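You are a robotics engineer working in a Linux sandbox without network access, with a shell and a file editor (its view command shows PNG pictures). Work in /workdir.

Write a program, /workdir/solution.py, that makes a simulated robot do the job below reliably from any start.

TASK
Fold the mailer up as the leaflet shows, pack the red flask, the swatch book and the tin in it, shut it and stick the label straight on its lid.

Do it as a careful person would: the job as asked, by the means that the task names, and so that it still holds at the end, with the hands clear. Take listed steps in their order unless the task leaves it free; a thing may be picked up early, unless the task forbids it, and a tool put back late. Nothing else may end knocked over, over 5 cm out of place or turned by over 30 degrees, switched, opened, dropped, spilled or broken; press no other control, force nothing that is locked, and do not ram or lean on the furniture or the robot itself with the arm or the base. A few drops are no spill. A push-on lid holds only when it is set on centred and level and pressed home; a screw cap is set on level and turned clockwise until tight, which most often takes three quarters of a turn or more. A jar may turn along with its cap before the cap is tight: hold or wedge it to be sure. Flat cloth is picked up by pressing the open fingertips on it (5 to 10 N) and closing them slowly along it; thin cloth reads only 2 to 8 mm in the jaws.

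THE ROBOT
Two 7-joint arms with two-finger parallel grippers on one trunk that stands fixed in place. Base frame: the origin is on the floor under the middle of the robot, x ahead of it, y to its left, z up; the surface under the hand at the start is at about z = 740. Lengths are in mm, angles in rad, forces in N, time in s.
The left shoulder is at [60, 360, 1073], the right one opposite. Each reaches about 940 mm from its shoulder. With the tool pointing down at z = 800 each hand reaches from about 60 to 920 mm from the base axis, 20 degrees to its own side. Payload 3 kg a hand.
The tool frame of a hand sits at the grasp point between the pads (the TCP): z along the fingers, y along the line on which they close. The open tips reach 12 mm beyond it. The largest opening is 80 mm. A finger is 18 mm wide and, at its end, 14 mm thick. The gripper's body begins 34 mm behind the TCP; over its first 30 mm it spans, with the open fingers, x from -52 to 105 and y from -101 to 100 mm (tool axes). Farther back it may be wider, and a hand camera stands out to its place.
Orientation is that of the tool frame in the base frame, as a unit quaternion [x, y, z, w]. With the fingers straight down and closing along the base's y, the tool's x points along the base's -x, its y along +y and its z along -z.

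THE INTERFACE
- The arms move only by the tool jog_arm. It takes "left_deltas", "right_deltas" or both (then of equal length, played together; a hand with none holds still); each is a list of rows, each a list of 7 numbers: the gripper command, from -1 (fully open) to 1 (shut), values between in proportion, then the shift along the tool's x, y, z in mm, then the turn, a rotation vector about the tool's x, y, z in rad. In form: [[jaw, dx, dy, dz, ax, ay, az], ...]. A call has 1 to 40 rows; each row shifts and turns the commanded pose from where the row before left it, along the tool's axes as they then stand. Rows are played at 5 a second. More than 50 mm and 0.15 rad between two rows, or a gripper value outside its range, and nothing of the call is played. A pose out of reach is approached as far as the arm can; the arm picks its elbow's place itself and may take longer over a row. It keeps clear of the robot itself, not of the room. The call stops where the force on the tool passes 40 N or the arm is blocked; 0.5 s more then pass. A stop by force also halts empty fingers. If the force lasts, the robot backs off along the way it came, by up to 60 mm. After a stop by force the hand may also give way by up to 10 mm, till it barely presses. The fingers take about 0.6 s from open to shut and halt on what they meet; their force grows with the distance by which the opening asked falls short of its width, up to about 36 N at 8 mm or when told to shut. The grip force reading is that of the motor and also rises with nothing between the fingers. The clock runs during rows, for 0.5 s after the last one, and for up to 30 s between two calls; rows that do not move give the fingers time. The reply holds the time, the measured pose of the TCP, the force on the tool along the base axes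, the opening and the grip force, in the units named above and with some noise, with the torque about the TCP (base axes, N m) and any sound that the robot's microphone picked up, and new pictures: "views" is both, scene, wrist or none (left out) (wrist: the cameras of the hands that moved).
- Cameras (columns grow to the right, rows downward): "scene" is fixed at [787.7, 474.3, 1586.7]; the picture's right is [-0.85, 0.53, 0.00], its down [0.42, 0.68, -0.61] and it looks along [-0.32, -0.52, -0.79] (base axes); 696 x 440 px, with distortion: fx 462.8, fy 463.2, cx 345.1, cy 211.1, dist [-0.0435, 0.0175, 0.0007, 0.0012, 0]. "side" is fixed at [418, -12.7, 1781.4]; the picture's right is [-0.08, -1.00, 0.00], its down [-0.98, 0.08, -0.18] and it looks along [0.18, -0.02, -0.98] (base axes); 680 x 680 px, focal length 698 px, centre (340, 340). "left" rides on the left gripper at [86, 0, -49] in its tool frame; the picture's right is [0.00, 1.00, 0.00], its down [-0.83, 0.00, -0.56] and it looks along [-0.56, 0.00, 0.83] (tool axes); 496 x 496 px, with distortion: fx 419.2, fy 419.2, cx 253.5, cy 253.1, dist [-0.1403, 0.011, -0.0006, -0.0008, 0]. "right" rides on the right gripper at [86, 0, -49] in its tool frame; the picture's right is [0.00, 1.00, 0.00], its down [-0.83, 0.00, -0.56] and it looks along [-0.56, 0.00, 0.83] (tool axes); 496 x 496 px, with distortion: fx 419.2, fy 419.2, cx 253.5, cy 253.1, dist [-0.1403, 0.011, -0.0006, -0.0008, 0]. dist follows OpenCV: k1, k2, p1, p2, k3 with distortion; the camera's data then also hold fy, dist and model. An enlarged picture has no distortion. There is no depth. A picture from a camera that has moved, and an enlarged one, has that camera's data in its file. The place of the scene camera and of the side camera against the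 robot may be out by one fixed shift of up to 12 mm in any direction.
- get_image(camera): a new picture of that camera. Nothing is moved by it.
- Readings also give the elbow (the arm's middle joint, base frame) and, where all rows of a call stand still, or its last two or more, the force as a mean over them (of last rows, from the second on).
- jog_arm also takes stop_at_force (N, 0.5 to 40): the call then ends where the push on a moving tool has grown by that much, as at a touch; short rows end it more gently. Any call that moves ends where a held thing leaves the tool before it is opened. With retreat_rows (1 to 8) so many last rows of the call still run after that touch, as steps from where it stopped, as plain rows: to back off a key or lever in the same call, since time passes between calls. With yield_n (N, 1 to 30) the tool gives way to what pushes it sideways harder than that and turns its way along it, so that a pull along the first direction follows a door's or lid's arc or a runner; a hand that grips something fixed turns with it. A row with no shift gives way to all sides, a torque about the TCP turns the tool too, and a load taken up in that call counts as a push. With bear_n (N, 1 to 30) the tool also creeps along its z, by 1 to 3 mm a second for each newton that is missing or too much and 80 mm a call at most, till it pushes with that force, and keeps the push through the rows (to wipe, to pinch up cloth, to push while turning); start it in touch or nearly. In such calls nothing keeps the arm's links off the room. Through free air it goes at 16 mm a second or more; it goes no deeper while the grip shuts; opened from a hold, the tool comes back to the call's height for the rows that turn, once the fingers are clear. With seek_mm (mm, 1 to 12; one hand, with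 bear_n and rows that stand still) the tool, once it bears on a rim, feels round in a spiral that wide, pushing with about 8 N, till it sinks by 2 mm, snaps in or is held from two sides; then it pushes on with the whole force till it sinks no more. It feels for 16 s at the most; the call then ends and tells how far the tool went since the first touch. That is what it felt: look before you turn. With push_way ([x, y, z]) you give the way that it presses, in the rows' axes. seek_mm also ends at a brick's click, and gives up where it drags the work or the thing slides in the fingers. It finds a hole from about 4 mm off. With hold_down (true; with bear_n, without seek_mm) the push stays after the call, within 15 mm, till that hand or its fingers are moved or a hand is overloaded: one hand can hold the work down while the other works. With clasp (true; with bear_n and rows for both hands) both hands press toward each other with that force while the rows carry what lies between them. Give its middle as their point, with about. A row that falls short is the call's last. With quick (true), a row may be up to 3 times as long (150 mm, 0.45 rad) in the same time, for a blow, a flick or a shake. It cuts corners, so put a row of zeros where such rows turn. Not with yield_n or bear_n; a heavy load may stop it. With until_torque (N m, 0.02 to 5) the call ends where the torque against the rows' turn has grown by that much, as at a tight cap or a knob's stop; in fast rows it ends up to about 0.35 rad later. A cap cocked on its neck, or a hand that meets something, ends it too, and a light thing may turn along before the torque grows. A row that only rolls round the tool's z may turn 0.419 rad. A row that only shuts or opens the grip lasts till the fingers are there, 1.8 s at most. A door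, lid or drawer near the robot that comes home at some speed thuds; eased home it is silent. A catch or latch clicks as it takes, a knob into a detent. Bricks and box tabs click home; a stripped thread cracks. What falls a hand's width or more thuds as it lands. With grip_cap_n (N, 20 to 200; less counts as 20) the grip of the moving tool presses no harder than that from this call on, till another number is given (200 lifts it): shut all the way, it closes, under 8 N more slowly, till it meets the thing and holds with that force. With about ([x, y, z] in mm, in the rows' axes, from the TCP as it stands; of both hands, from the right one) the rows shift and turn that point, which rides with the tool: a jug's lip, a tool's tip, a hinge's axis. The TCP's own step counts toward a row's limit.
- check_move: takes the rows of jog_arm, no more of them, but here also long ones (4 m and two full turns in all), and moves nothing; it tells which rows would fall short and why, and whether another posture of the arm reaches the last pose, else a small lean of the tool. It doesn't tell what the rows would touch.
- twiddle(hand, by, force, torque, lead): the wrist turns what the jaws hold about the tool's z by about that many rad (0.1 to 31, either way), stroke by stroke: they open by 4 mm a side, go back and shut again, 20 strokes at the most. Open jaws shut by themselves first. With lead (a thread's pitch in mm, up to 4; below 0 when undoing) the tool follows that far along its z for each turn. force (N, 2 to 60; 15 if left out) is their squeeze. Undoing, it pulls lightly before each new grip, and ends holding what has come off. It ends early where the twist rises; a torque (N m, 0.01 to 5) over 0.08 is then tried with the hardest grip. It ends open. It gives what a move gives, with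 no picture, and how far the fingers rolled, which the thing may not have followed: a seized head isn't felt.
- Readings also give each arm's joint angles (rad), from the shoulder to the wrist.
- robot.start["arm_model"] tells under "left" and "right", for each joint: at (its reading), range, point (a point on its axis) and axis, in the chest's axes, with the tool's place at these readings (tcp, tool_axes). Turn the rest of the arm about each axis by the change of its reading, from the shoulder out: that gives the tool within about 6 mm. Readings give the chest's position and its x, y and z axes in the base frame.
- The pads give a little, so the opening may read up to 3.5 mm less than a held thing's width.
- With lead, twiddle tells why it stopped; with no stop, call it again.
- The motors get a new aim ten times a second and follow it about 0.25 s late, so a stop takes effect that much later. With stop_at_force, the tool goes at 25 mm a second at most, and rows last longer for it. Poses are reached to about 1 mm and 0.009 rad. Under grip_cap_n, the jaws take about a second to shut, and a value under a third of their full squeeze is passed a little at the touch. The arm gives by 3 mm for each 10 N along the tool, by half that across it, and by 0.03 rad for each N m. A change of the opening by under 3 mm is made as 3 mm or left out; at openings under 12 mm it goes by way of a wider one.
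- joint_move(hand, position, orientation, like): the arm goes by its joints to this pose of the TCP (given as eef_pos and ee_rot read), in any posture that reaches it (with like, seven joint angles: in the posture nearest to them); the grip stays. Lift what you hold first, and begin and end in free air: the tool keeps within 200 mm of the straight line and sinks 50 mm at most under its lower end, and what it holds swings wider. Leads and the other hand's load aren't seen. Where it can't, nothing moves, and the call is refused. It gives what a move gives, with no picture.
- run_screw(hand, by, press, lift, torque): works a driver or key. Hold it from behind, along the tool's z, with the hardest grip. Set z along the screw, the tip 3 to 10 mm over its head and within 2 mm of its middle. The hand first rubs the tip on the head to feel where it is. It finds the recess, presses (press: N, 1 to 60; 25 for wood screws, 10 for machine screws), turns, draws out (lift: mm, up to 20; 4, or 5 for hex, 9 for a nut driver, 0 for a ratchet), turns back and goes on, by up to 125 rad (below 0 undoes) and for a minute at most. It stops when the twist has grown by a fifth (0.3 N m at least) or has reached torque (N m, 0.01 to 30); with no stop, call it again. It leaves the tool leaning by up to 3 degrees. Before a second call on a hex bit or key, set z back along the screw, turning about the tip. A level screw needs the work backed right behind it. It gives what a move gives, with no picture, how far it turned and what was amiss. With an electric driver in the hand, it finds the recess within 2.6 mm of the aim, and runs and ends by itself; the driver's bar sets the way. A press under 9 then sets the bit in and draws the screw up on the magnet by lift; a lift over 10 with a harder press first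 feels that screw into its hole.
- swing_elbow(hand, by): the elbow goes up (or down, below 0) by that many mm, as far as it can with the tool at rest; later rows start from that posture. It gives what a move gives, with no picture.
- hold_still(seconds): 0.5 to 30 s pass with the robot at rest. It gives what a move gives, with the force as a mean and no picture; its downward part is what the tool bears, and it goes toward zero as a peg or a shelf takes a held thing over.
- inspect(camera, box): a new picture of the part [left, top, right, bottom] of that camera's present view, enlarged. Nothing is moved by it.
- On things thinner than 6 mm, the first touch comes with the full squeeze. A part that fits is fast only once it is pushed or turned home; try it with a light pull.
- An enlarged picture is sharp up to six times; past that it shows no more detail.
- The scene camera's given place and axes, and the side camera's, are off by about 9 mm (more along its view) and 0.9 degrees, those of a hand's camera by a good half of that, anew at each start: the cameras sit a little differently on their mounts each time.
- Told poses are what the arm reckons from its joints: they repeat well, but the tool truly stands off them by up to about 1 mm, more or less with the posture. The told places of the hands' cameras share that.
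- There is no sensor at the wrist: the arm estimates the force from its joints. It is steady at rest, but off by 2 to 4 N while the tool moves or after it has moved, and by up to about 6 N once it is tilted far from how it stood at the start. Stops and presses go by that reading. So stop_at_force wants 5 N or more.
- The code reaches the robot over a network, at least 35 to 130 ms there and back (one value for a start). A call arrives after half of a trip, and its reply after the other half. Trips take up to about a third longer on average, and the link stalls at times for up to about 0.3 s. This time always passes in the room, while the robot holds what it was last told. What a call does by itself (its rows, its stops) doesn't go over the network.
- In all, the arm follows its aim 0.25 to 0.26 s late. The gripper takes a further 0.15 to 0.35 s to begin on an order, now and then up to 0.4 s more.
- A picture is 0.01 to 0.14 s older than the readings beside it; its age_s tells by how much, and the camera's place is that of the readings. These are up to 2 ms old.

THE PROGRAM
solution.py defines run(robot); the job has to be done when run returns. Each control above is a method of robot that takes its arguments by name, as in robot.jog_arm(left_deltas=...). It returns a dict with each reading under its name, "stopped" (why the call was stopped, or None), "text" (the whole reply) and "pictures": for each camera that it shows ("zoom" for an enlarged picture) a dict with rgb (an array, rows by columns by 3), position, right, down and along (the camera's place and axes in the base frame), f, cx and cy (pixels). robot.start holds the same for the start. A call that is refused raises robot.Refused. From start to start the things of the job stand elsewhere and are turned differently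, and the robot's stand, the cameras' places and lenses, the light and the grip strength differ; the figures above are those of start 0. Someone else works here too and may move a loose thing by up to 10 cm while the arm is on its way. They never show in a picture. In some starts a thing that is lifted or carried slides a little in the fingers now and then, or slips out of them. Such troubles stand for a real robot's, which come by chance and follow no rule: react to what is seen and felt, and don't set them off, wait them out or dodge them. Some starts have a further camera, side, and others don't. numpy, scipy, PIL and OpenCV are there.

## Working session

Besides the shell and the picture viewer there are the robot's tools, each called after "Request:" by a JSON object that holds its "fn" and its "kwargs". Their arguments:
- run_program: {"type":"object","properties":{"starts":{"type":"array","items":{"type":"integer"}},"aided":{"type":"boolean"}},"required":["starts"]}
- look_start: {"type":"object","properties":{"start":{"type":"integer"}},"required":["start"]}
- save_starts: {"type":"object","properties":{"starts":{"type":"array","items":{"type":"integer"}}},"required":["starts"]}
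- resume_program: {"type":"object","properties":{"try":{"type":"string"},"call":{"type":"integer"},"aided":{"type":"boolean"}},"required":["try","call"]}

Start 0 reads:
t: 0.0
left_eef_pos: [468.5, 212.1, 1043.6]
left_ee_rot: [0.0, 1.0, 0.0, 0.0]
left_contact_force: [0.0, 0.0, 0.0]
left_torque: [0.0, 0.0, 0.0]
left_opening: 80.0
left_finger_force: 0.0
left_joint angles: [0.202, -0.311, 0.14, 2.478, 0.052, 0.972, 0.307]
left_elbow: [39.1, 352.8, 1399.0]
right_eef_pos: [528.6, -240.5, 1044.7]
right_ee_rot: [-0.001, 1.0, 0.0, 0.0]
right_contact_force: [0.0, 0.0, 0.0]
right_torque: [0.0, 0.0, 0.0]
right_opening: 80.0
right_finger_force: 0.0
right_joint angles: [0.148, -0.161, 0.099, 2.325, 0.019, 0.979, 0.234]
right_elbow: [88.8, -347.0, 1397.9]
chest position: [-0.3, 0.1, 1072.8]
chest axes: [[1.0, 0.0, 0.0], [0.0, 1.0, 0.0], [0.0, 0.0, 1.0]]
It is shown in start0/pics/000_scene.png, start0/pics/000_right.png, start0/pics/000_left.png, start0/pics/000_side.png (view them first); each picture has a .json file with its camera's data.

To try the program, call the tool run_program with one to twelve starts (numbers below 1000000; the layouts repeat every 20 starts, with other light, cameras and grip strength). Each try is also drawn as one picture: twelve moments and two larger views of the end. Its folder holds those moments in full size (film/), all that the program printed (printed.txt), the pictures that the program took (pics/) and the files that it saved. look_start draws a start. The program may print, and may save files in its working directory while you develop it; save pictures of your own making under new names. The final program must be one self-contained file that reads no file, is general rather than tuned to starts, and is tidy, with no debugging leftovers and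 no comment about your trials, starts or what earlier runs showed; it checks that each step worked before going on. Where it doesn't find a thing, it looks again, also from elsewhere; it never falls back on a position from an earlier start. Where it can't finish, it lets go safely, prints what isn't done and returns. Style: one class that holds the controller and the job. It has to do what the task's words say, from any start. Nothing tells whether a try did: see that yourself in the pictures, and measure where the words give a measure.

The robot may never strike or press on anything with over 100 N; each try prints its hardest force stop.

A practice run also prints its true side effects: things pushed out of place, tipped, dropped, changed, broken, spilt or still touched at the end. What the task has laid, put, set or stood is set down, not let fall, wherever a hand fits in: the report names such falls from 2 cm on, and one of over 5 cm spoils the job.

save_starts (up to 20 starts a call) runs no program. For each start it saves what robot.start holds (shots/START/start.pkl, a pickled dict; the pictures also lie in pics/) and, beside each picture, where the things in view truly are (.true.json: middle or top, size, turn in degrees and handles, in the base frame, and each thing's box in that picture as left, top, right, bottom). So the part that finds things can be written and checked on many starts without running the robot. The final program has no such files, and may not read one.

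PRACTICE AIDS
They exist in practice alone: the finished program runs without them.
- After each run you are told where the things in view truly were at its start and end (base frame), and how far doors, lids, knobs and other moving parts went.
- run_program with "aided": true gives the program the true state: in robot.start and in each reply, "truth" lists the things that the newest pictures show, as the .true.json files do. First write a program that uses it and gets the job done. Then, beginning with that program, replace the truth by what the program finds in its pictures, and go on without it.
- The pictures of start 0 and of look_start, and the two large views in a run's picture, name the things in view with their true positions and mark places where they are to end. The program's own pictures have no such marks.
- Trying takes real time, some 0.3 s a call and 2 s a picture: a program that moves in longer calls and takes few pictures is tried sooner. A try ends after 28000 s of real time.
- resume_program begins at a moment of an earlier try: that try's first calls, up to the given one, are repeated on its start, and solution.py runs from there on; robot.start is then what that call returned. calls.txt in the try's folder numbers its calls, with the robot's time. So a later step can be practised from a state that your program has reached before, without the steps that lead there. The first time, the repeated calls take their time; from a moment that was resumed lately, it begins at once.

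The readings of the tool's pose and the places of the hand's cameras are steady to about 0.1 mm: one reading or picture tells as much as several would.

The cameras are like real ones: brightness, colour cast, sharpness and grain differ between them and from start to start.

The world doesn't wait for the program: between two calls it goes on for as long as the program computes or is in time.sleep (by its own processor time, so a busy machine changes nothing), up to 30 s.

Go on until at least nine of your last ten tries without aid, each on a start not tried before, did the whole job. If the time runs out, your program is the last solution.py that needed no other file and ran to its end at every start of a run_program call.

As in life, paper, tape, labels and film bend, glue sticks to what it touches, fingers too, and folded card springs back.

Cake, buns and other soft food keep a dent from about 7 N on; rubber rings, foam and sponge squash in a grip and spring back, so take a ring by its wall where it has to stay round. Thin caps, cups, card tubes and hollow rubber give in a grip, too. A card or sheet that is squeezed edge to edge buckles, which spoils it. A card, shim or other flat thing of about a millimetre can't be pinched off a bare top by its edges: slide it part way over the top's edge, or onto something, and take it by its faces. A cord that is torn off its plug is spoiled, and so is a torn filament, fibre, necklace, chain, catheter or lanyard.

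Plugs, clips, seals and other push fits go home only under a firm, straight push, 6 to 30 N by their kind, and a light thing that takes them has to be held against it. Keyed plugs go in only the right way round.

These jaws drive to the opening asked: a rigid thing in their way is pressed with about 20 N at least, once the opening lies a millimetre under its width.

```bash
cd /workdir; ls -laR . | head -50; for f in start0/pics/*.json; do echo $f; cat $f; echo; done; nproc; free -g; python3 -V; pip list 2>/dev/null
```

```text
.:
total 16
drwxr-xr-x  4 agent agent 4096 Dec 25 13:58 .
drwxr-xr-x 22 root  root  4096 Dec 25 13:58 ..
drwxr-xr-x  2 agent agent 4096 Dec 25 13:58 pics
drwxr-xr-x  3 agent agent 4096 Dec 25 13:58 start0

./pics:
total 8
drwxr-xr-x 2 agent agent 4096 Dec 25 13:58 .
drwxr-xr-x 4 agent agent 4096 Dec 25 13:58 ..

./start0:
total 12
drwxr-xr-x 3 agent agent 4096 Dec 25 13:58 .
drwxr-xr-x 4 agent agent 4096 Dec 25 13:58 ..
drwxr-xr-x 2 agent agent 4096 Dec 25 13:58 pics

./start0/pics:
total 1600
drwxr-xr-x 2 agent agent   4096 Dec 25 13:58 .
drwxr-xr-x 3 agent agent   4096 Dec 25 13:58 ..
-rw-r--r-- 1 agent agent    273 Jan  1  1970 000_left.json
-rw-r--r-- 1 agent agent 262207 Jan  1  1970 000_left.png
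-rw-r--r-- 1 agent agent    272 Jan  1  1970 000_right.json
-rw-r--r-- 1 agent agent 304563 Jan  1  1970 000_right.png
-rw-r--r-- 1 agent agent    273 Jan  1  1970 000_scene.json
-rw-r--r-- 1 agent agent 465010 Jan  1  1970 000_scene.png
-rw-r--r-- 1 agent agent    195 Jan  1  1970 000_side.json
-rw-r--r-- 1 agent agent 570306 Jan  1  1970 000_side.png
start0/pics/000_left.json
{"position": [382.7, 212.1, 1092.9], "right": [0.0001, 1.0, -0.0009], "down": [0.8264, 0.0004, 0.5632], "along": [0.5632, -0.0008, -0.8264], "f": 419.2, "cx": 253.5, "cy": 253.1, "fy": 419.2, "dist": [-0.1403, 0.011, -0.0006, -0.0008, 0], "model": "radial", "age_s": 0.018}
start0/pics/000_right.json
{"position": [442.2, -240.9, 1093.4], "right": [-0.0014, 1.0, -0.0008], "down": [0.827, 0.0016, 0.5622], "along": [0.5622, 0.0001, -0.827], "f": 419.2, "cx": 253.5, "cy": 253.1, "fy": 419.2, "dist": [-0.1403, 0.011, -0.0006, -0.0008, 0], "model": "radial", "age_s": 0.035}
start0/pics/000_scene.json
{"position": [787.7, 474.3, 1586.7], "right": [-0.851, 0.5252, 0.0], "down": [0.4169, 0.6755, -0.6082], "along": [-0.3194, -0.5176, -0.7938], "f": 462.8, "cx": 345.1, "cy": 211.1, "fy": 463.2, "dist": [-0.0435, 0.0175, 0.0007, 0.0012, 0], "model": "radial", "age_s": 0.047}
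start0/pics/000_side.json
{"position": [418.0, -12.7, 1781.4], "right": [-0.0837, -0.9965, 0.0], "down": [-0.98, 0.0823, -0.1811], "along": [0.1805, -0.0152, -0.9835], "f": 698.1, "cx": 340.0, "cy": 340.0, "age_s": 0.021}
2
               total        used        free      shared  buff/cache   available
Mem:               3           0           3           0           0           3
Swap:              0           0           0
Python 3.13.15
```

View /workdir/start0/pics/000_scene.png

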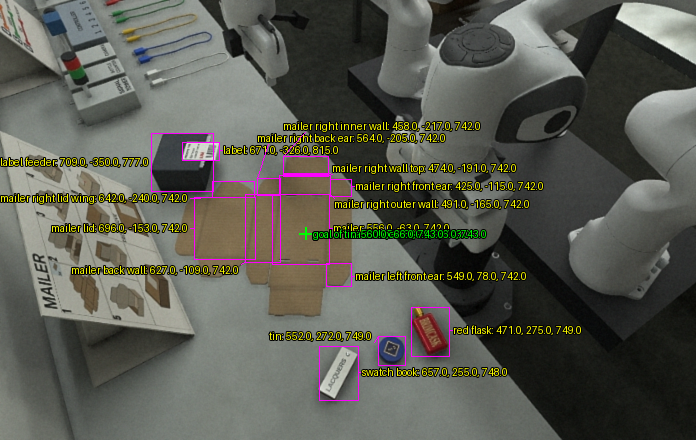

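View /workdir/start0/pics/000_side.png

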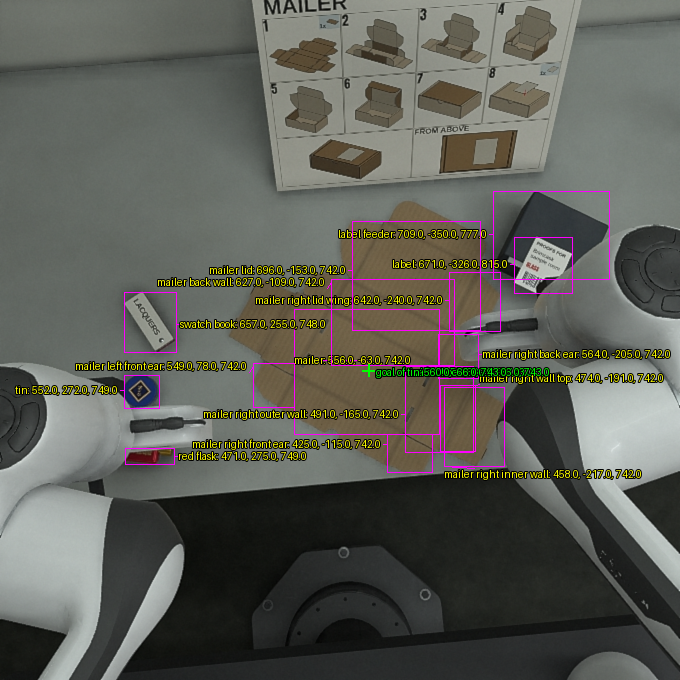

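View /workdir/start0/pics/000_left.png

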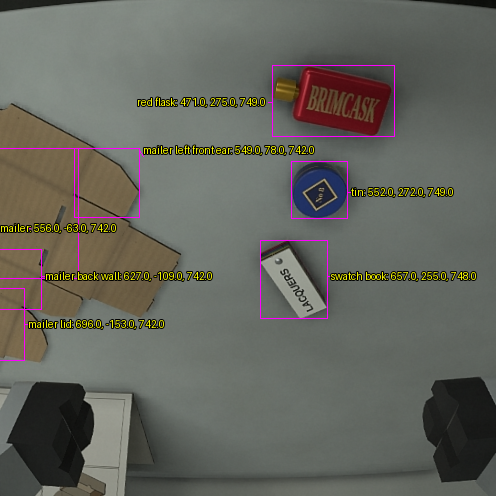

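View /workdir/start0/pics/000_right.png

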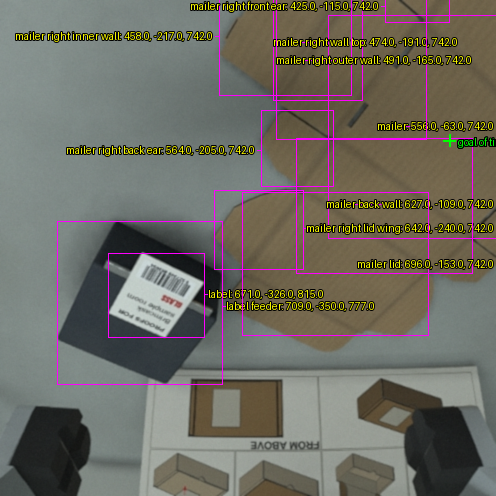

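Request:
{"fn": "save_starts", "kwargs": {"starts": [0,1,2,3,4,5,6,7,8,9,10,11,12,13,14,15,16,17,18,19]}}

```text
shots/0: start.pkl, pics/000_scene.true.json, pics/000_right.true.json, pics/000_left.true.json, pics/000_side.true.json
shots/1: start.pkl, pics/000_scene.true.json, pics/000_right.true.json, pics/000_left.true.json, pics/000_side.true.json
shots/2: start.pkl, pics/000_scene.true.json, pics/000_right.true.json, pics/000_left.true.json, pics/000_side.true.json
shots/3: start.pkl, pics/000_scene.true.json, pics/000_right.true.json, pics/000_left.true.json, pics/000_side.true.json
shots/4: start.pkl, pics/000_scene.true.json, pics/000_right.true.json, pics/000_left.true.json, pics/000_side.true.json
shots/5: start.pkl, pics/000_scene.true.json, pics/000_right.true.json, pics/000_left.true.json, pics/000_side.true.json
shots/6: start.pkl, pics/000_scene.true.json, pics/000_right.true.json, pics/000_left.true.json, pics/000_side.true.json
shots/7: start.pkl, pics/000_scene.true.json, pics/000_right.true.json, pics/000_left.true.json, pics/000_side.true.json
shots/8: start.pkl, pics/000_scene.true.json, pics/000_right.true.json, pics/000_left.true.json, pics/000_side.true.json
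shots/9: start.pkl, pics/000_scene.true.json, pics/000_right.true.json, pics/000_left.true.json, pics/000_side.true.json
shots/10: start.pkl, pics/000_scene.true.json, pics/000_right.true.json, pics/000_left.true.json, pics/000_side.true.json
shots/11: start.pkl, pics/000_scene.true.json, pics/000_right.true.json, pics/000_left.true.json, pics/000_side.true.json
shots/12: start.pkl, pics/000_scene.true.json, pics/000_right.true.json, pics/000_left.true.json, pics/000_side.true.json
shots/13: start.pkl, pics/000_scene.true.json, pics/000_right.true.json, pics/000_left.true.json, pics/000_side.true.json
shots/14: start.pkl, pics/000_scene.true.json, pics/000_right.true.json, pics/000_left.true.json, pics/000_side.true.json
shots/15: start.pkl, pics/000_scene.true.json, pics/000_right.true.json, pics/000_left.true.json, pics/000_side.true.json
shots/16: start.pkl, pics/000_scene.true.json, pics/000_right.true.json, pics/000_left.true.json, pics/000_side.true.json
shots/17: start.pkl, pics/000_scene.true.json, pics/000_right.true.json, pics/000_left.true.json, pics/000_side.true.json
shots/18: start.pkl, pics/000_scene.true.json, pics/000_right.true.json, pics/000_left.true.json, pics/000_side.true.json
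shots/19: start.pkl, pics/000_scene.true.json, pics/000_right.true.json, pics/000_left.true.json, pics/000_side.true.json
```

```bash
cd /workdir; ls -R shots/0 shots/1; for f in shots/0/pics/*.true.json; do echo $f; cat $f; echo; done; python3 -c "
import pickle
d=pickle.load(open('shots/0/start.pkl','rb'))
for k,v in d.items():
    if k=='pictures':
        for c,p in v.items(): print(c,{a:(b.shape if hasattr(b,'shape') and a=='rgb' else b) for a,b in p.items()})
    else: print(k,v)
"
```

```text
shots/0:
pics
start.pkl

shots/0/pics:
000_left.json
000_left.png
000_left.true.json
000_right.json
000_right.png
000_right.true.json
000_scene.json
000_scene.png
000_scene.true.json
000_side.json
000_side.png
000_side.true.json

shots/1:
pics
start.pkl

shots/1/pics:
000_left.json
000_left.png
000_left.true.json
000_right.json
000_right.png
000_right.true.json
000_scene.json
000_scene.png
000_scene.true.json
000_side.json
000_side.png
000_side.true.json
shots/0/pics/000_left.true.json
{"time_s": 0.0, "things": [{"name": "mailer", "centre": [556.0, -63.0, 742.0], "size": [186.0, 113.0, 3.0], "yaw": -123.0, "tilt": 0, "foot_top_z": [740.0, 743.0], "box": [-17, 148, 78, 278]}, {"name": "red flask", "centre": [471.0, 275.0, 749.0], "size": [44.0, 92.0, 18.0], "yaw": 169.0, "tilt": 0, "foot_top_z": [740.0, 758.0], "box": [272, 65, 394, 136]}, {"name": "mailer inside", "top": [560.0, -66.0, 743.0], "size": [142.0, 86.0], "yaw": -123.0}, {"name": "swatch book", "centre": [657.0, 255.0, 748.0], "size": [32.0, 88.0, 16.0], "yaw": 120.0, "tilt": 0, "foot_top_z": [740.0, 756.0], "box": [260, 240, 327, 318]}, {"name": "tin", "centre": [552.0, 272.0, 749.0], "size": [48.0, 48.0, 18.0], "yaw": 171.0, "tilt": 0, "foot_top_z": [740.0, 758.0], "box": [291, 161, 347, 218]}, {"name": "label",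 "centre": [671.0, -326.0, 815.0], "size": [56.0, 76.0, 0.0], "yaw": -122.0, "tilt": 0, "foot_top_z": [815.0, 816.0]}, {"name": "mailer right back ear", "centre": [564.0, -205.0, 742.0], "handles": [[550.0, -219.0, 742.0]], "moves": "turns", "axis": [-0.84, 0.54, 0.0], "pivot": [579.0, -185.0, 742.0], "now": -0.0, "shut_open": [90.0, 0.0]}, {"name": "mailer right wall top", "centre": [474.0, -191.0, 742.0], "moves": "turns", "axis": [-0.84, 0.54, 0.0], "pivot": [476.0, -188.0, 742.0], "now": -0.0, "shut_open": [90.0, 0.0]}, {"name": "mailer right inner wall", "centre": [458.0, -217.0, 742.0], "handles": [[447.0, -233.0, 742.0]], "moves": "turns", "axis": [-0.84, 0.54, 0.0], "pivot": [472.0, -194.0, 742.0], "now": 0.0, "shut_open": [90.0, 0.0]}, {"name": "mailer right outer wall", "centre": [491.0, -165.0, 742.0], "moves": "turns", "axis": [-0.84, 0.54, 0.0], "pivot": [506.0, -142.0, 742.0], "now": 0.0, "shut_open": [90.0, 0.0]}, {"name": "mailer right lid wing", "centre": [642.0, -240.0, 742.0], "handles": [[642.0, -261.0, 741.0]], "moves": "turns", "axis": [-0.84, 0.54, 0.0], "pivot": [651.0, -221.0, 742.0], "now": 0.0, "shut_open": [90.0, 0.0]}, {"name": "mailer left front ear", "centre": [549.0, 78.0, 742.0], "handles": [[563.0, 92.0, 742.0]], "moves": "turns", "axis": [0.84, -0.54, 0.0], "pivot": [534.0, 58.0, 742.0], "now": -0.0, "shut_open": [90.0, 0.0], "box": [74, 148, 139, 217]}, {"name": "label feeder", "centre": [709.0, -350.0, 777.0], "size": [120.0, 118.0, 75.0], "yaw": -122.0, "tilt": 0, "foot_top_z": [740.0, 815.0]}, {"name": "mailer right front ear", "centre": [425.0, -115.0, 742.0], "handles": [[417.0, -134.0, 742.0]], "moves": "turns", "axis": [-0.84, 0.54, 0.0], "pivot": [436.0, -93.0, 742.0], "now": -0.0, "shut_open": [90.0, 0.0]}, {"name": "mailer back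 wall", "centre": [627.0, -109.0, 742.0], "moves": "turns", "axis": [-0.54, -0.84, 0.0], "pivot": [604.0, -94.0, 742.0], "now": -0.1, "shut_open": [90.0, 0.0], "box": [-17, 249, 41, 309]}, {"name": "mailer lid", "centre": [696.0, -153.0, 742.0], "moves": "turns", "axis": [-0.54, -0.84, 0.0], "pivot": [650.0, -124.0, 742.0], "now": 0.0, "shut_open": [90.0, 0.0], "box": [-17, 288, 24, 360]}]}
shots/0/pics/000_right.true.json
{"time_s": 0.0, "things": [{"name": "mailer", "centre": [556.0, -63.0, 742.0], "size": [186.0, 113.0, 3.0], "yaw": -123.0, "tilt": 0, "foot_top_z": [740.0, 743.0], "box": [328, 15, 523, 238]}, {"name": "red flask", "centre": [471.0, 275.0, 749.0], "size": [44.0, 92.0, 18.0], "yaw": 169.0, "tilt": 0, "foot_top_z": [740.0, 758.0]}, {"name": "mailer inside", "top": [560.0, -66.0, 743.0], "size": [142.0, 86.0], "yaw": -123.0}, {"name": "swatch book", "centre": [657.0, 255.0, 748.0], "size": [32.0, 88.0, 16.0], "yaw": 120.0, "tilt": 0, "foot_top_z": [740.0, 756.0]}, {"name": "tin", "centre": [552.0, 272.0, 749.0], "size": [48.0, 48.0, 18.0], "yaw": 171.0, "tilt": 0, "foot_top_z": [740.0, 758.0]}, {"name": "label", "centre": [671.0, -326.0, 815.0], "size": [56.0, 76.0, 0.0], "yaw": -122.0, "tilt": 0, "foot_top_z": [815.0, 816.0], "box": [108, 253, 204, 337]}, {"name": "mailer right back ear", "centre": [564.0, -205.0, 742.0], "handles": [[550.0, -219.0, 742.0]], "moves": "turns", "axis": [-0.84, 0.54, 0.0], "pivot": [579.0, -185.0, 742.0], "now": -0.0, "shut_open": [90.0, 0.0], "box": [261, 110, 333, 186]}, {"name": "mailer right wall top", "centre": [474.0, -191.0, 742.0], "moves": "turns", "axis": [-0.84, 0.54, 0.0], "pivot": [476.0, -188.0, 742.0], "now": -0.0, "shut_open": [90.0, 0.0], "box": [273, -17, 362, 100]}, {"name": "mailer right inner wall", "centre":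 [458.0, -217.0, 742.0], "handles": [[447.0, -233.0, 742.0]], "moves": "turns", "axis": [-0.84, 0.54, 0.0], "pivot": [472.0, -194.0, 742.0], "now": 0.0, "shut_open": [90.0, 0.0], "box": [219, -17, 351, 95]}, {"name": "mailer right outer wall", "centre": [491.0, -165.0, 742.0], "moves": "turns", "axis": [-0.84, 0.54, 0.0], "pivot": [506.0, -142.0, 742.0], "now": 0.0, "shut_open": [90.0, 0.0], "box": [276, -17, 426, 139]}, {"name": "mailer right lid wing", "centre": [642.0, -240.0, 742.0], "handles": [[642.0, -261.0, 741.0]], "moves": "turns", "axis": [-0.84, 0.54, 0.0], "pivot": [651.0, -221.0, 742.0], "now": 0.0, "shut_open": [90.0, 0.0], "box": [214, 190, 303, 269]}, {"name": "mailer left front ear", "centre": [549.0, 78.0, 742.0], "handles": [[563.0, 92.0, 742.0]], "moves": "turns", "axis": [0.84, -0.54, 0.0], "pivot": [534.0, 58.0, 742.0], "now": -0.0, "shut_open": [90.0, 0.0]}, {"name": "label feeder", "centre": [709.0, -350.0, 777.0], "size": [120.0, 118.0, 75.0], "yaw": -122.0, "tilt": 0, "foot_top_z": [740.0, 815.0], "box": [57, 221, 222, 384]}, {"name": "mailer right front ear", "centre": [425.0, -115.0, 742.0], "handles": [[417.0, -134.0, 742.0]], "moves": "turns", "axis": [-0.84, 0.54, 0.0], "pivot": [436.0, -93.0, 742.0], "now": -0.0, "shut_open": [90.0, 0.0], "box": [385, -13, 449, 22]}, {"name": "mailer back wall", "centre": [627.0, -109.0, 742.0], "moves": "turns", "axis": [-0.54, -0.84, 0.0], "pivot": [604.0, -94.0, 742.0], "now": -0.1, "shut_open": [90.0, 0.0], "box": [296, 138, 472, 273]}, {"name": "mailer lid", "centre": [696.0, -153.0, 742.0], "moves": "turns", "axis": [-0.54, -0.84, 0.0], "pivot": [650.0, -124.0, 742.0], "now": 0.0, "shut_open": [90.0, 0.0], "box": [242, 192, 428, 335]}]}
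shots/0/pics/000_scene.true.json
{"time_s": 0.0, "things": [{"name": "mailer", "centre": [556.0, -63.0, 742.0], "size": [186.0, 113.0, 3.0], "yaw": -123.0, "tilt": 0, "foot_top_z": [740.0, 743.0], "box": [272, 194, 329, 264]}, {"name": "red flask", "centre": [471.0, 275.0, 749.0], "size": [44.0, 92.0, 18.0], "yaw": 169.0, "tilt": 0, "foot_top_z": [740.0, 758.0], "box": [411, 307, 449, 356]}, {"name": "mailer inside", "top": [560.0, -66.0, 743.0], "size": [142.0, 86.0], "yaw": -123.0}, {"name": "swatch book", "centre": [657.0, 255.0, 748.0], "size": [32.0, 88.0, 16.0], "yaw": 120.0, "tilt": 0, "foot_top_z": [740.0, 756.0], "box": [319, 346, 358, 400]}, {"name": "tin", "centre": [552.0, 272.0, 749.0], "size": [48.0, 48.0, 18.0], "yaw": 171.0, "tilt": 0, "foot_top_z": [740.0, 758.0], "box": [378, 336, 405, 365]}, {"name": "label", "centre": [671.0, -326.0, 815.0], "size": [56.0, 76.0, 0.0], "yaw": -122.0, "tilt": 0, "foot_top_z": [815.0, 816.0], "box": [182, 142, 219, 160]}, {"name": "mailer right back ear", "centre": [564.0, -205.0, 742.0], "handles": [[550.0, -219.0, 742.0]], "moves": "turns", "axis": [-0.84, 0.54, 0.0], "pivot": [579.0, -185.0, 742.0], "now": -0.0, "shut_open": [90.0, 0.0], "box": [257, 178, 280, 195]}, {"name": "mailer right wall top", "centre": [474.0, -191.0, 742.0], "moves": "turns", "axis": [-0.84, 0.54, 0.0], "pivot": [476.0, -188.0, 742.0], "now": -0.0, "shut_open": [90.0, 0.0], "box": [283, 173, 328, 176]}, {"name": "mailer right inner wall", "centre": [458.0, -217.0, 742.0], "handles": [[447.0, -233.0, 742.0]], "moves": "turns", "axis": [-0.84, 0.54, 0.0], "pivot": [472.0, -194.0, 742.0], "now": 0.0, "shut_open": [90.0, 0.0], "box": [283, 156, 328, 174]}, {"name": "mailer right outer wall", "centre": [491.0, -165.0, 742.0], "moves": "turns", "axis":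 [-0.84, 0.54, 0.0], "pivot": [506.0, -142.0, 742.0], "now": 0.0, "shut_open": [90.0, 0.0], "box": [279, 175, 330, 194]}, {"name": "mailer right lid wing", "centre": [642.0, -240.0, 742.0], "handles": [[642.0, -261.0, 741.0]], "moves": "turns", "axis": [-0.84, 0.54, 0.0], "pivot": [651.0, -221.0, 742.0], "now": 0.0, "shut_open": [90.0, 0.0], "box": [212, 181, 254, 197]}, {"name": "mailer left front ear", "centre": [549.0, 78.0, 742.0], "handles": [[563.0, 92.0, 742.0]], "moves": "turns", "axis": [0.84, -0.54, 0.0], "pivot": [534.0, 58.0, 742.0], "now": -0.0, "shut_open": [90.0, 0.0], "box": [326, 263, 351, 286]}, {"name": "label feeder", "centre": [709.0, -350.0, 777.0], "size": [120.0, 118.0, 75.0], "yaw": -122.0, "tilt": 0, "foot_top_z": [740.0, 815.0], "box": [151, 133, 213, 191]}, {"name": "mailer right front ear", "centre": [425.0, -115.0, 742.0], "handles": [[417.0, -134.0, 742.0]], "moves": "turns", "axis": [-0.84, 0.54, 0.0], "pivot": [436.0, -93.0, 742.0], "now": -0.0, "shut_open": [90.0, 0.0], "box": [330, 179, 351, 196]}, {"name": "mailer back wall", "centre": [627.0, -109.0, 742.0], "moves": "turns", "axis": [-0.54, -0.84, 0.0], "pivot": [604.0, -94.0, 742.0], "now": -0.1, "shut_open": [90.0, 0.0], "box": [245, 194, 280, 262]}, {"name": "mailer lid", "centre": [696.0, -153.0, 742.0], "moves": "turns", "axis": [-0.54, -0.84, 0.0], "pivot": [650.0, -124.0, 742.0], "now": 0.0, "shut_open": [90.0, 0.0], "box": [194, 197, 255, 259]}]}
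shots/0/pics/000_side.true.json
{"time_s": 0.0, "things": [{"name": "mailer", "centre": [556.0, -63.0, 742.0], "size": [186.0, 113.0, 3.0], "yaw": -123.0, "tilt": 0, "foot_top_z": [740.0, 743.0], "box": [294, 309, 439, 434]}, {"name": "red flask", "centre": [471.0, 275.0, 749.0], "size": [44.0, 92.0, 18.0], "yaw": 169.0, "tilt": 0, "foot_top_z": [740.0, 758.0], "box": [125, 448, 174, 464]}, {"name": "mailer inside", "top": [560.0, -66.0, 743.0], "size": [142.0, 86.0], "yaw": -123.0}, {"name": "swatch book", "centre": [657.0, 255.0, 748.0], "size": [32.0, 88.0, 16.0], "yaw": 120.0, "tilt": 0, "foot_top_z": [740.0, 756.0], "box": [124, 292, 176, 352]}, {"name": "tin", "centre": [552.0, 272.0, 749.0], "size": [48.0, 48.0, 18.0], "yaw": 171.0, "tilt": 0, "foot_top_z": [740.0, 758.0], "box": [124, 375, 159, 408]}, {"name": "label", "centre": [671.0, -326.0, 815.0], "size": [56.0, 76.0, 0.0], "yaw": -122.0, "tilt": 0, "foot_top_z": [815.0, 816.0], "box": [514, 237, 572, 293]}, {"name": "mailer right back ear", "centre": [564.0, -205.0, 742.0], "handles": [[550.0, -219.0, 742.0]], "moves": "turns", "axis": [-0.84, 0.54, 0.0], "pivot": [579.0, -185.0, 742.0], "now": -0.0, "shut_open": [90.0, 0.0], "box": [438, 334, 478, 378]}, {"name": "mailer right wall top", "centre": [474.0, -191.0, 742.0], "moves": "turns", "axis": [-0.84, 0.54, 0.0], "pivot": [476.0, -188.0, 742.0], "now": -0.0, "shut_open": [90.0, 0.0], "box": [440, 385, 475, 451]}, {"name": "mailer right inner wall", "centre": [458.0, -217.0, 742.0], "handles": [[447.0, -233.0, 742.0]], "moves": "turns", "axis": [-0.84, 0.54, 0.0], "pivot": [472.0, -194.0, 742.0], "now": 0.0, "shut_open": [90.0, 0.0], "box": [444, 387, 504, 466]}, {"name": "mailer right outer wall", "centre": [491.0, -165.0, 742.0], "moves": "turns", "axis":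 [-0.84, 0.54, 0.0], "pivot": [506.0, -142.0, 742.0], "now": 0.0, "shut_open": [90.0, 0.0], "box": [405, 366, 473, 452]}, {"name": "mailer right lid wing", "centre": [642.0, -240.0, 742.0], "handles": [[642.0, -261.0, 741.0]], "moves": "turns", "axis": [-0.84, 0.54, 0.0], "pivot": [651.0, -221.0, 742.0], "now": 0.0, "shut_open": [90.0, 0.0], "box": [449, 272, 500, 331]}, {"name": "mailer left front ear", "centre": [549.0, 78.0, 742.0], "handles": [[563.0, 92.0, 742.0]], "moves": "turns", "axis": [0.84, -0.54, 0.0], "pivot": [534.0, 58.0, 742.0], "now": -0.0, "shut_open": [90.0, 0.0], "box": [253, 363, 294, 407]}, {"name": "label feeder", "centre": [709.0, -350.0, 777.0], "size": [120.0, 118.0, 75.0], "yaw": -122.0, "tilt": 0, "foot_top_z": [740.0, 815.0], "box": [493, 191, 609, 279]}, {"name": "mailer right front ear", "centre": [425.0, -115.0, 742.0], "handles": [[417.0, -134.0, 742.0]], "moves": "turns", "axis": [-0.84, 0.54, 0.0], "pivot": [436.0, -93.0, 742.0], "now": -0.0, "shut_open": [90.0, 0.0], "box": [387, 434, 432, 472]}, {"name": "mailer back wall", "centre": [627.0, -109.0, 742.0], "moves": "turns", "axis": [-0.54, -0.84, 0.0], "pivot": [604.0, -94.0, 742.0], "now": -0.1, "shut_open": [90.0, 0.0], "box": [331, 279, 454, 365]}, {"name": "mailer lid", "centre": [696.0, -153.0, 742.0], "moves": "turns", "axis": [-0.54, -0.84, 0.0], "pivot": [650.0, -124.0, 742.0], "now": 0.0, "shut_open": [90.0, 0.0], "box": [352, 221, 480, 330]}]}
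stopped None
text t: 0.0
left_eef_pos: [468.5, 212.1, 1043.6]
left_ee_rot: [0.0, 1.0, 0.0, 0.0]
left_contact_force: [0.0, 0.0, 0.0]
left_torque: [0.0, 0.0, 0.0]
left_opening: 80.0
left_finger_force: 0.0
left_joint angles: [0.202, -0.311, 0.14, 2.478, 0.052, 0.972, 0.307]
left_elbow: [39.1, 352.8, 1399.0]
right_eef_pos: [528.6, -240.5, 1044.7]
right_ee_rot: [-0.001, 1.0, 0.0, 0.0]
right_contact_force: [0.0, 0.0, 0.0]
right_torque: [0.0, 0.0, 0.0]
right_opening: 80.0
right_finger_force: 0.0
right_joint angles: [0.148, -0.161, 0.099, 2.325, 0.019, 0.979, 0.234]
right_elbow: [88.8, -347.0, 1397.9]
chest position: [-0.3, 0.1, 1072.8]
chest axes: [[1.0, 0.0, 0.0], [0.0, 1.0, 0.0], [0.0, 0.0, 1.0]]
t 0.0
left_eef_pos [468.5, 212.1, 1043.6]
left_ee_rot [0.0, 1.0, 0.0, 0.0]
left_contact_force [0.0, 0.0, 0.0]
left_torque [0.0, 0.0, 0.0]
left_opening 80.0
left_finger_force 0.0
left_joint angles [0.202, -0.311, 0.14, 2.478, 0.052, 0.972, 0.307]
left_elbow [39.1, 352.8, 1399.0]
right_eef_pos [528.6, -240.5, 1044.7]
right_ee_rot [-0.001, 1.0, 0.0, 0.0]
right_contact_force [0.0, 0.0, 0.0]
right_torque [0.0, 0.0, 0.0]
right_opening 80.0
right_finger_force 0.0
right_joint angles [0.148, -0.161, 0.099, 2.325, 0.019, 0.979, 0.234]
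right_elbow [88.8, -347.0, 1397.9]
chest position [-0.3, 0.1, 1072.8]
chest axes [[1.0, 0.0, 0.0], [0.0, 1.0, 0.0], [0.0, 0.0, 1.0]]
scene {'position': array([ 787.7,  474.3, 1586.7]), 'right': array([-0.851 ,  0.5252,  0.    ]), 'down': array([ 0.4169,  0.6755, -0.6082]), 'along': array([-0.3194, -0.5176, -0.7938]), 'f': 462.8, 'cx': 345.1, 'cy': 211.1, 'fy': 463.2, 'dist': array([-0.0435,  0.0175,  0.0007,  0.0012,  0.    ]), 'model': 'radial', 'age_s': 0.047, 'rgb': (440, 696, 3)}
right {'position': array([ 442.2, -240.9, 1093.4]), 'right': array([-1.4e-03,  1.0e+00, -8.0e-04]), 'down': array([0.827 , 0.0016, 0.5622]), 'along': array([ 5.622e-01,  1.000e-04, -8.270e-01]), 'f': 419.2, 'cx': 253.5, 'cy': 253.1, 'fy': 419.2, 'dist': array([-0.1403,  0.011 , -0.0006, -0.0008,  0.    ]), 'model': 'radial', 'age_s': 0.035, 'rgb': (496, 496, 3)}
left {'position': array([ 382.7,  212.1, 1092.9]), 'right': array([ 1.e-04,  1.e+00, -9.e-04]), 'down': array([8.264e-01, 4.000e-04, 5.632e-01]), 'along': array([ 5.632e-01, -8.000e-04, -8.264e-01]), 'f': 419.2, 'cx': 253.5, 'cy': 253.1, 'fy': 419.2, 'dist': array([-0.1403,  0.011 , -0.0006, -0.0008,  0.    ]), 'model': 'radial', 'age_s': 0.018, 'rgb': (496, 496, 3)}
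side {'position': array([ 418. ,  -12.7, 1781.4]), 'right': array([-0.0837, -0.9965,  0.    ]), 'down': array([-0.98  ,  0.0823, -0.1811]), 'along': array([ 0.1805, -0.0152, -0.9835]), 'f': 698.1, 'cx': 340.0, 'cy': 340.0, 'age_s': 0.021, 'rgb': (680, 680, 3)}
arm_model {'left': {'at': [0.20228, -0.31137, 0.14032, 2.47802, 0.05184, 0.97232, 0.30648], 'range': [[-2.86234, 2.86234], [-1.72788, 1.72788], [-2.86234, 2.86234], [0.10472, 3.03687], [-2.86234, 2.86234], [-0.57596, 3.12414], [-3.64774, 2.07694]], 'point': [[60.0, 360.0, 0.0], [60.0, 360.0, 0.0], [-34.8, 379.5, 300.8], [39.0, 352.5, 325.8], [384.5, 238.6, 177.7], [384.5, 238.6, 177.7], [468.4, 212.0, 70.7]], 'axis': [[0.0, 0.0, -1.0], [0.2009, 0.9796, 0.0], [0.3002, -0.0616, -0.9519], [0.3294, 0.9432, 0.0429], [-0.7878, 0.2495, 0.5631], [0.3019, 0.9533, 0.0], [-0.0004, 0.0001, 1.0]], 'slides': [False, False, False, False, False, False, False], 'tcp': [468.4, 212.0, -29.3], 'tool_axes': [[-1.0, 0.0002, -0.0004], [0.0002, 1.0, -0.0001], [0.0004, -0.0001, -1.0]]}, 'right': {'at': [0.148, -0.16074, 0.09896, 2.32391, 0.01902, 0.97843, 0.2337], 'range': [[-2.86234, 2.86234], [-1.72788, 1.72788], [-2.86234, 2.86234], [0.10472, 3.03687], [-2.86234, 2.86234], [-0.57596, 3.12414], [-3.64774, 2.07694]], 'point': [[60.0, -360.0, 0.0], [60.0, -360.0, 0.0], [10.0, -367.5, 311.9], [88.9, -347.4, 325.1], [443.1, -261.1, 178.8], [443.1, -261.1, 178.8], [528.6, -240.6, 71.8]], 'axis': [[0.0, 0.0, 1.0], [-0.1474, 0.9891, 0.0], [-0.1583, -0.0236, 0.9871], [-0.2431, 0.9699, -0.0158], [0.8064, 0.193, -0.5589], [-0.2328, 0.9725, -0.0001], [-0.0007, -0.0002, -1.0]], 'slides': [False, False, False, False, False, False, False], 'tcp': [528.5, -240.6, -28.2], 'tool_axes': [[-1.0, -0.0014, 0.0007], [-0.0014, 1.0, -0.0002], [-0.0007, -0.0002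, -1.0]]}}
```

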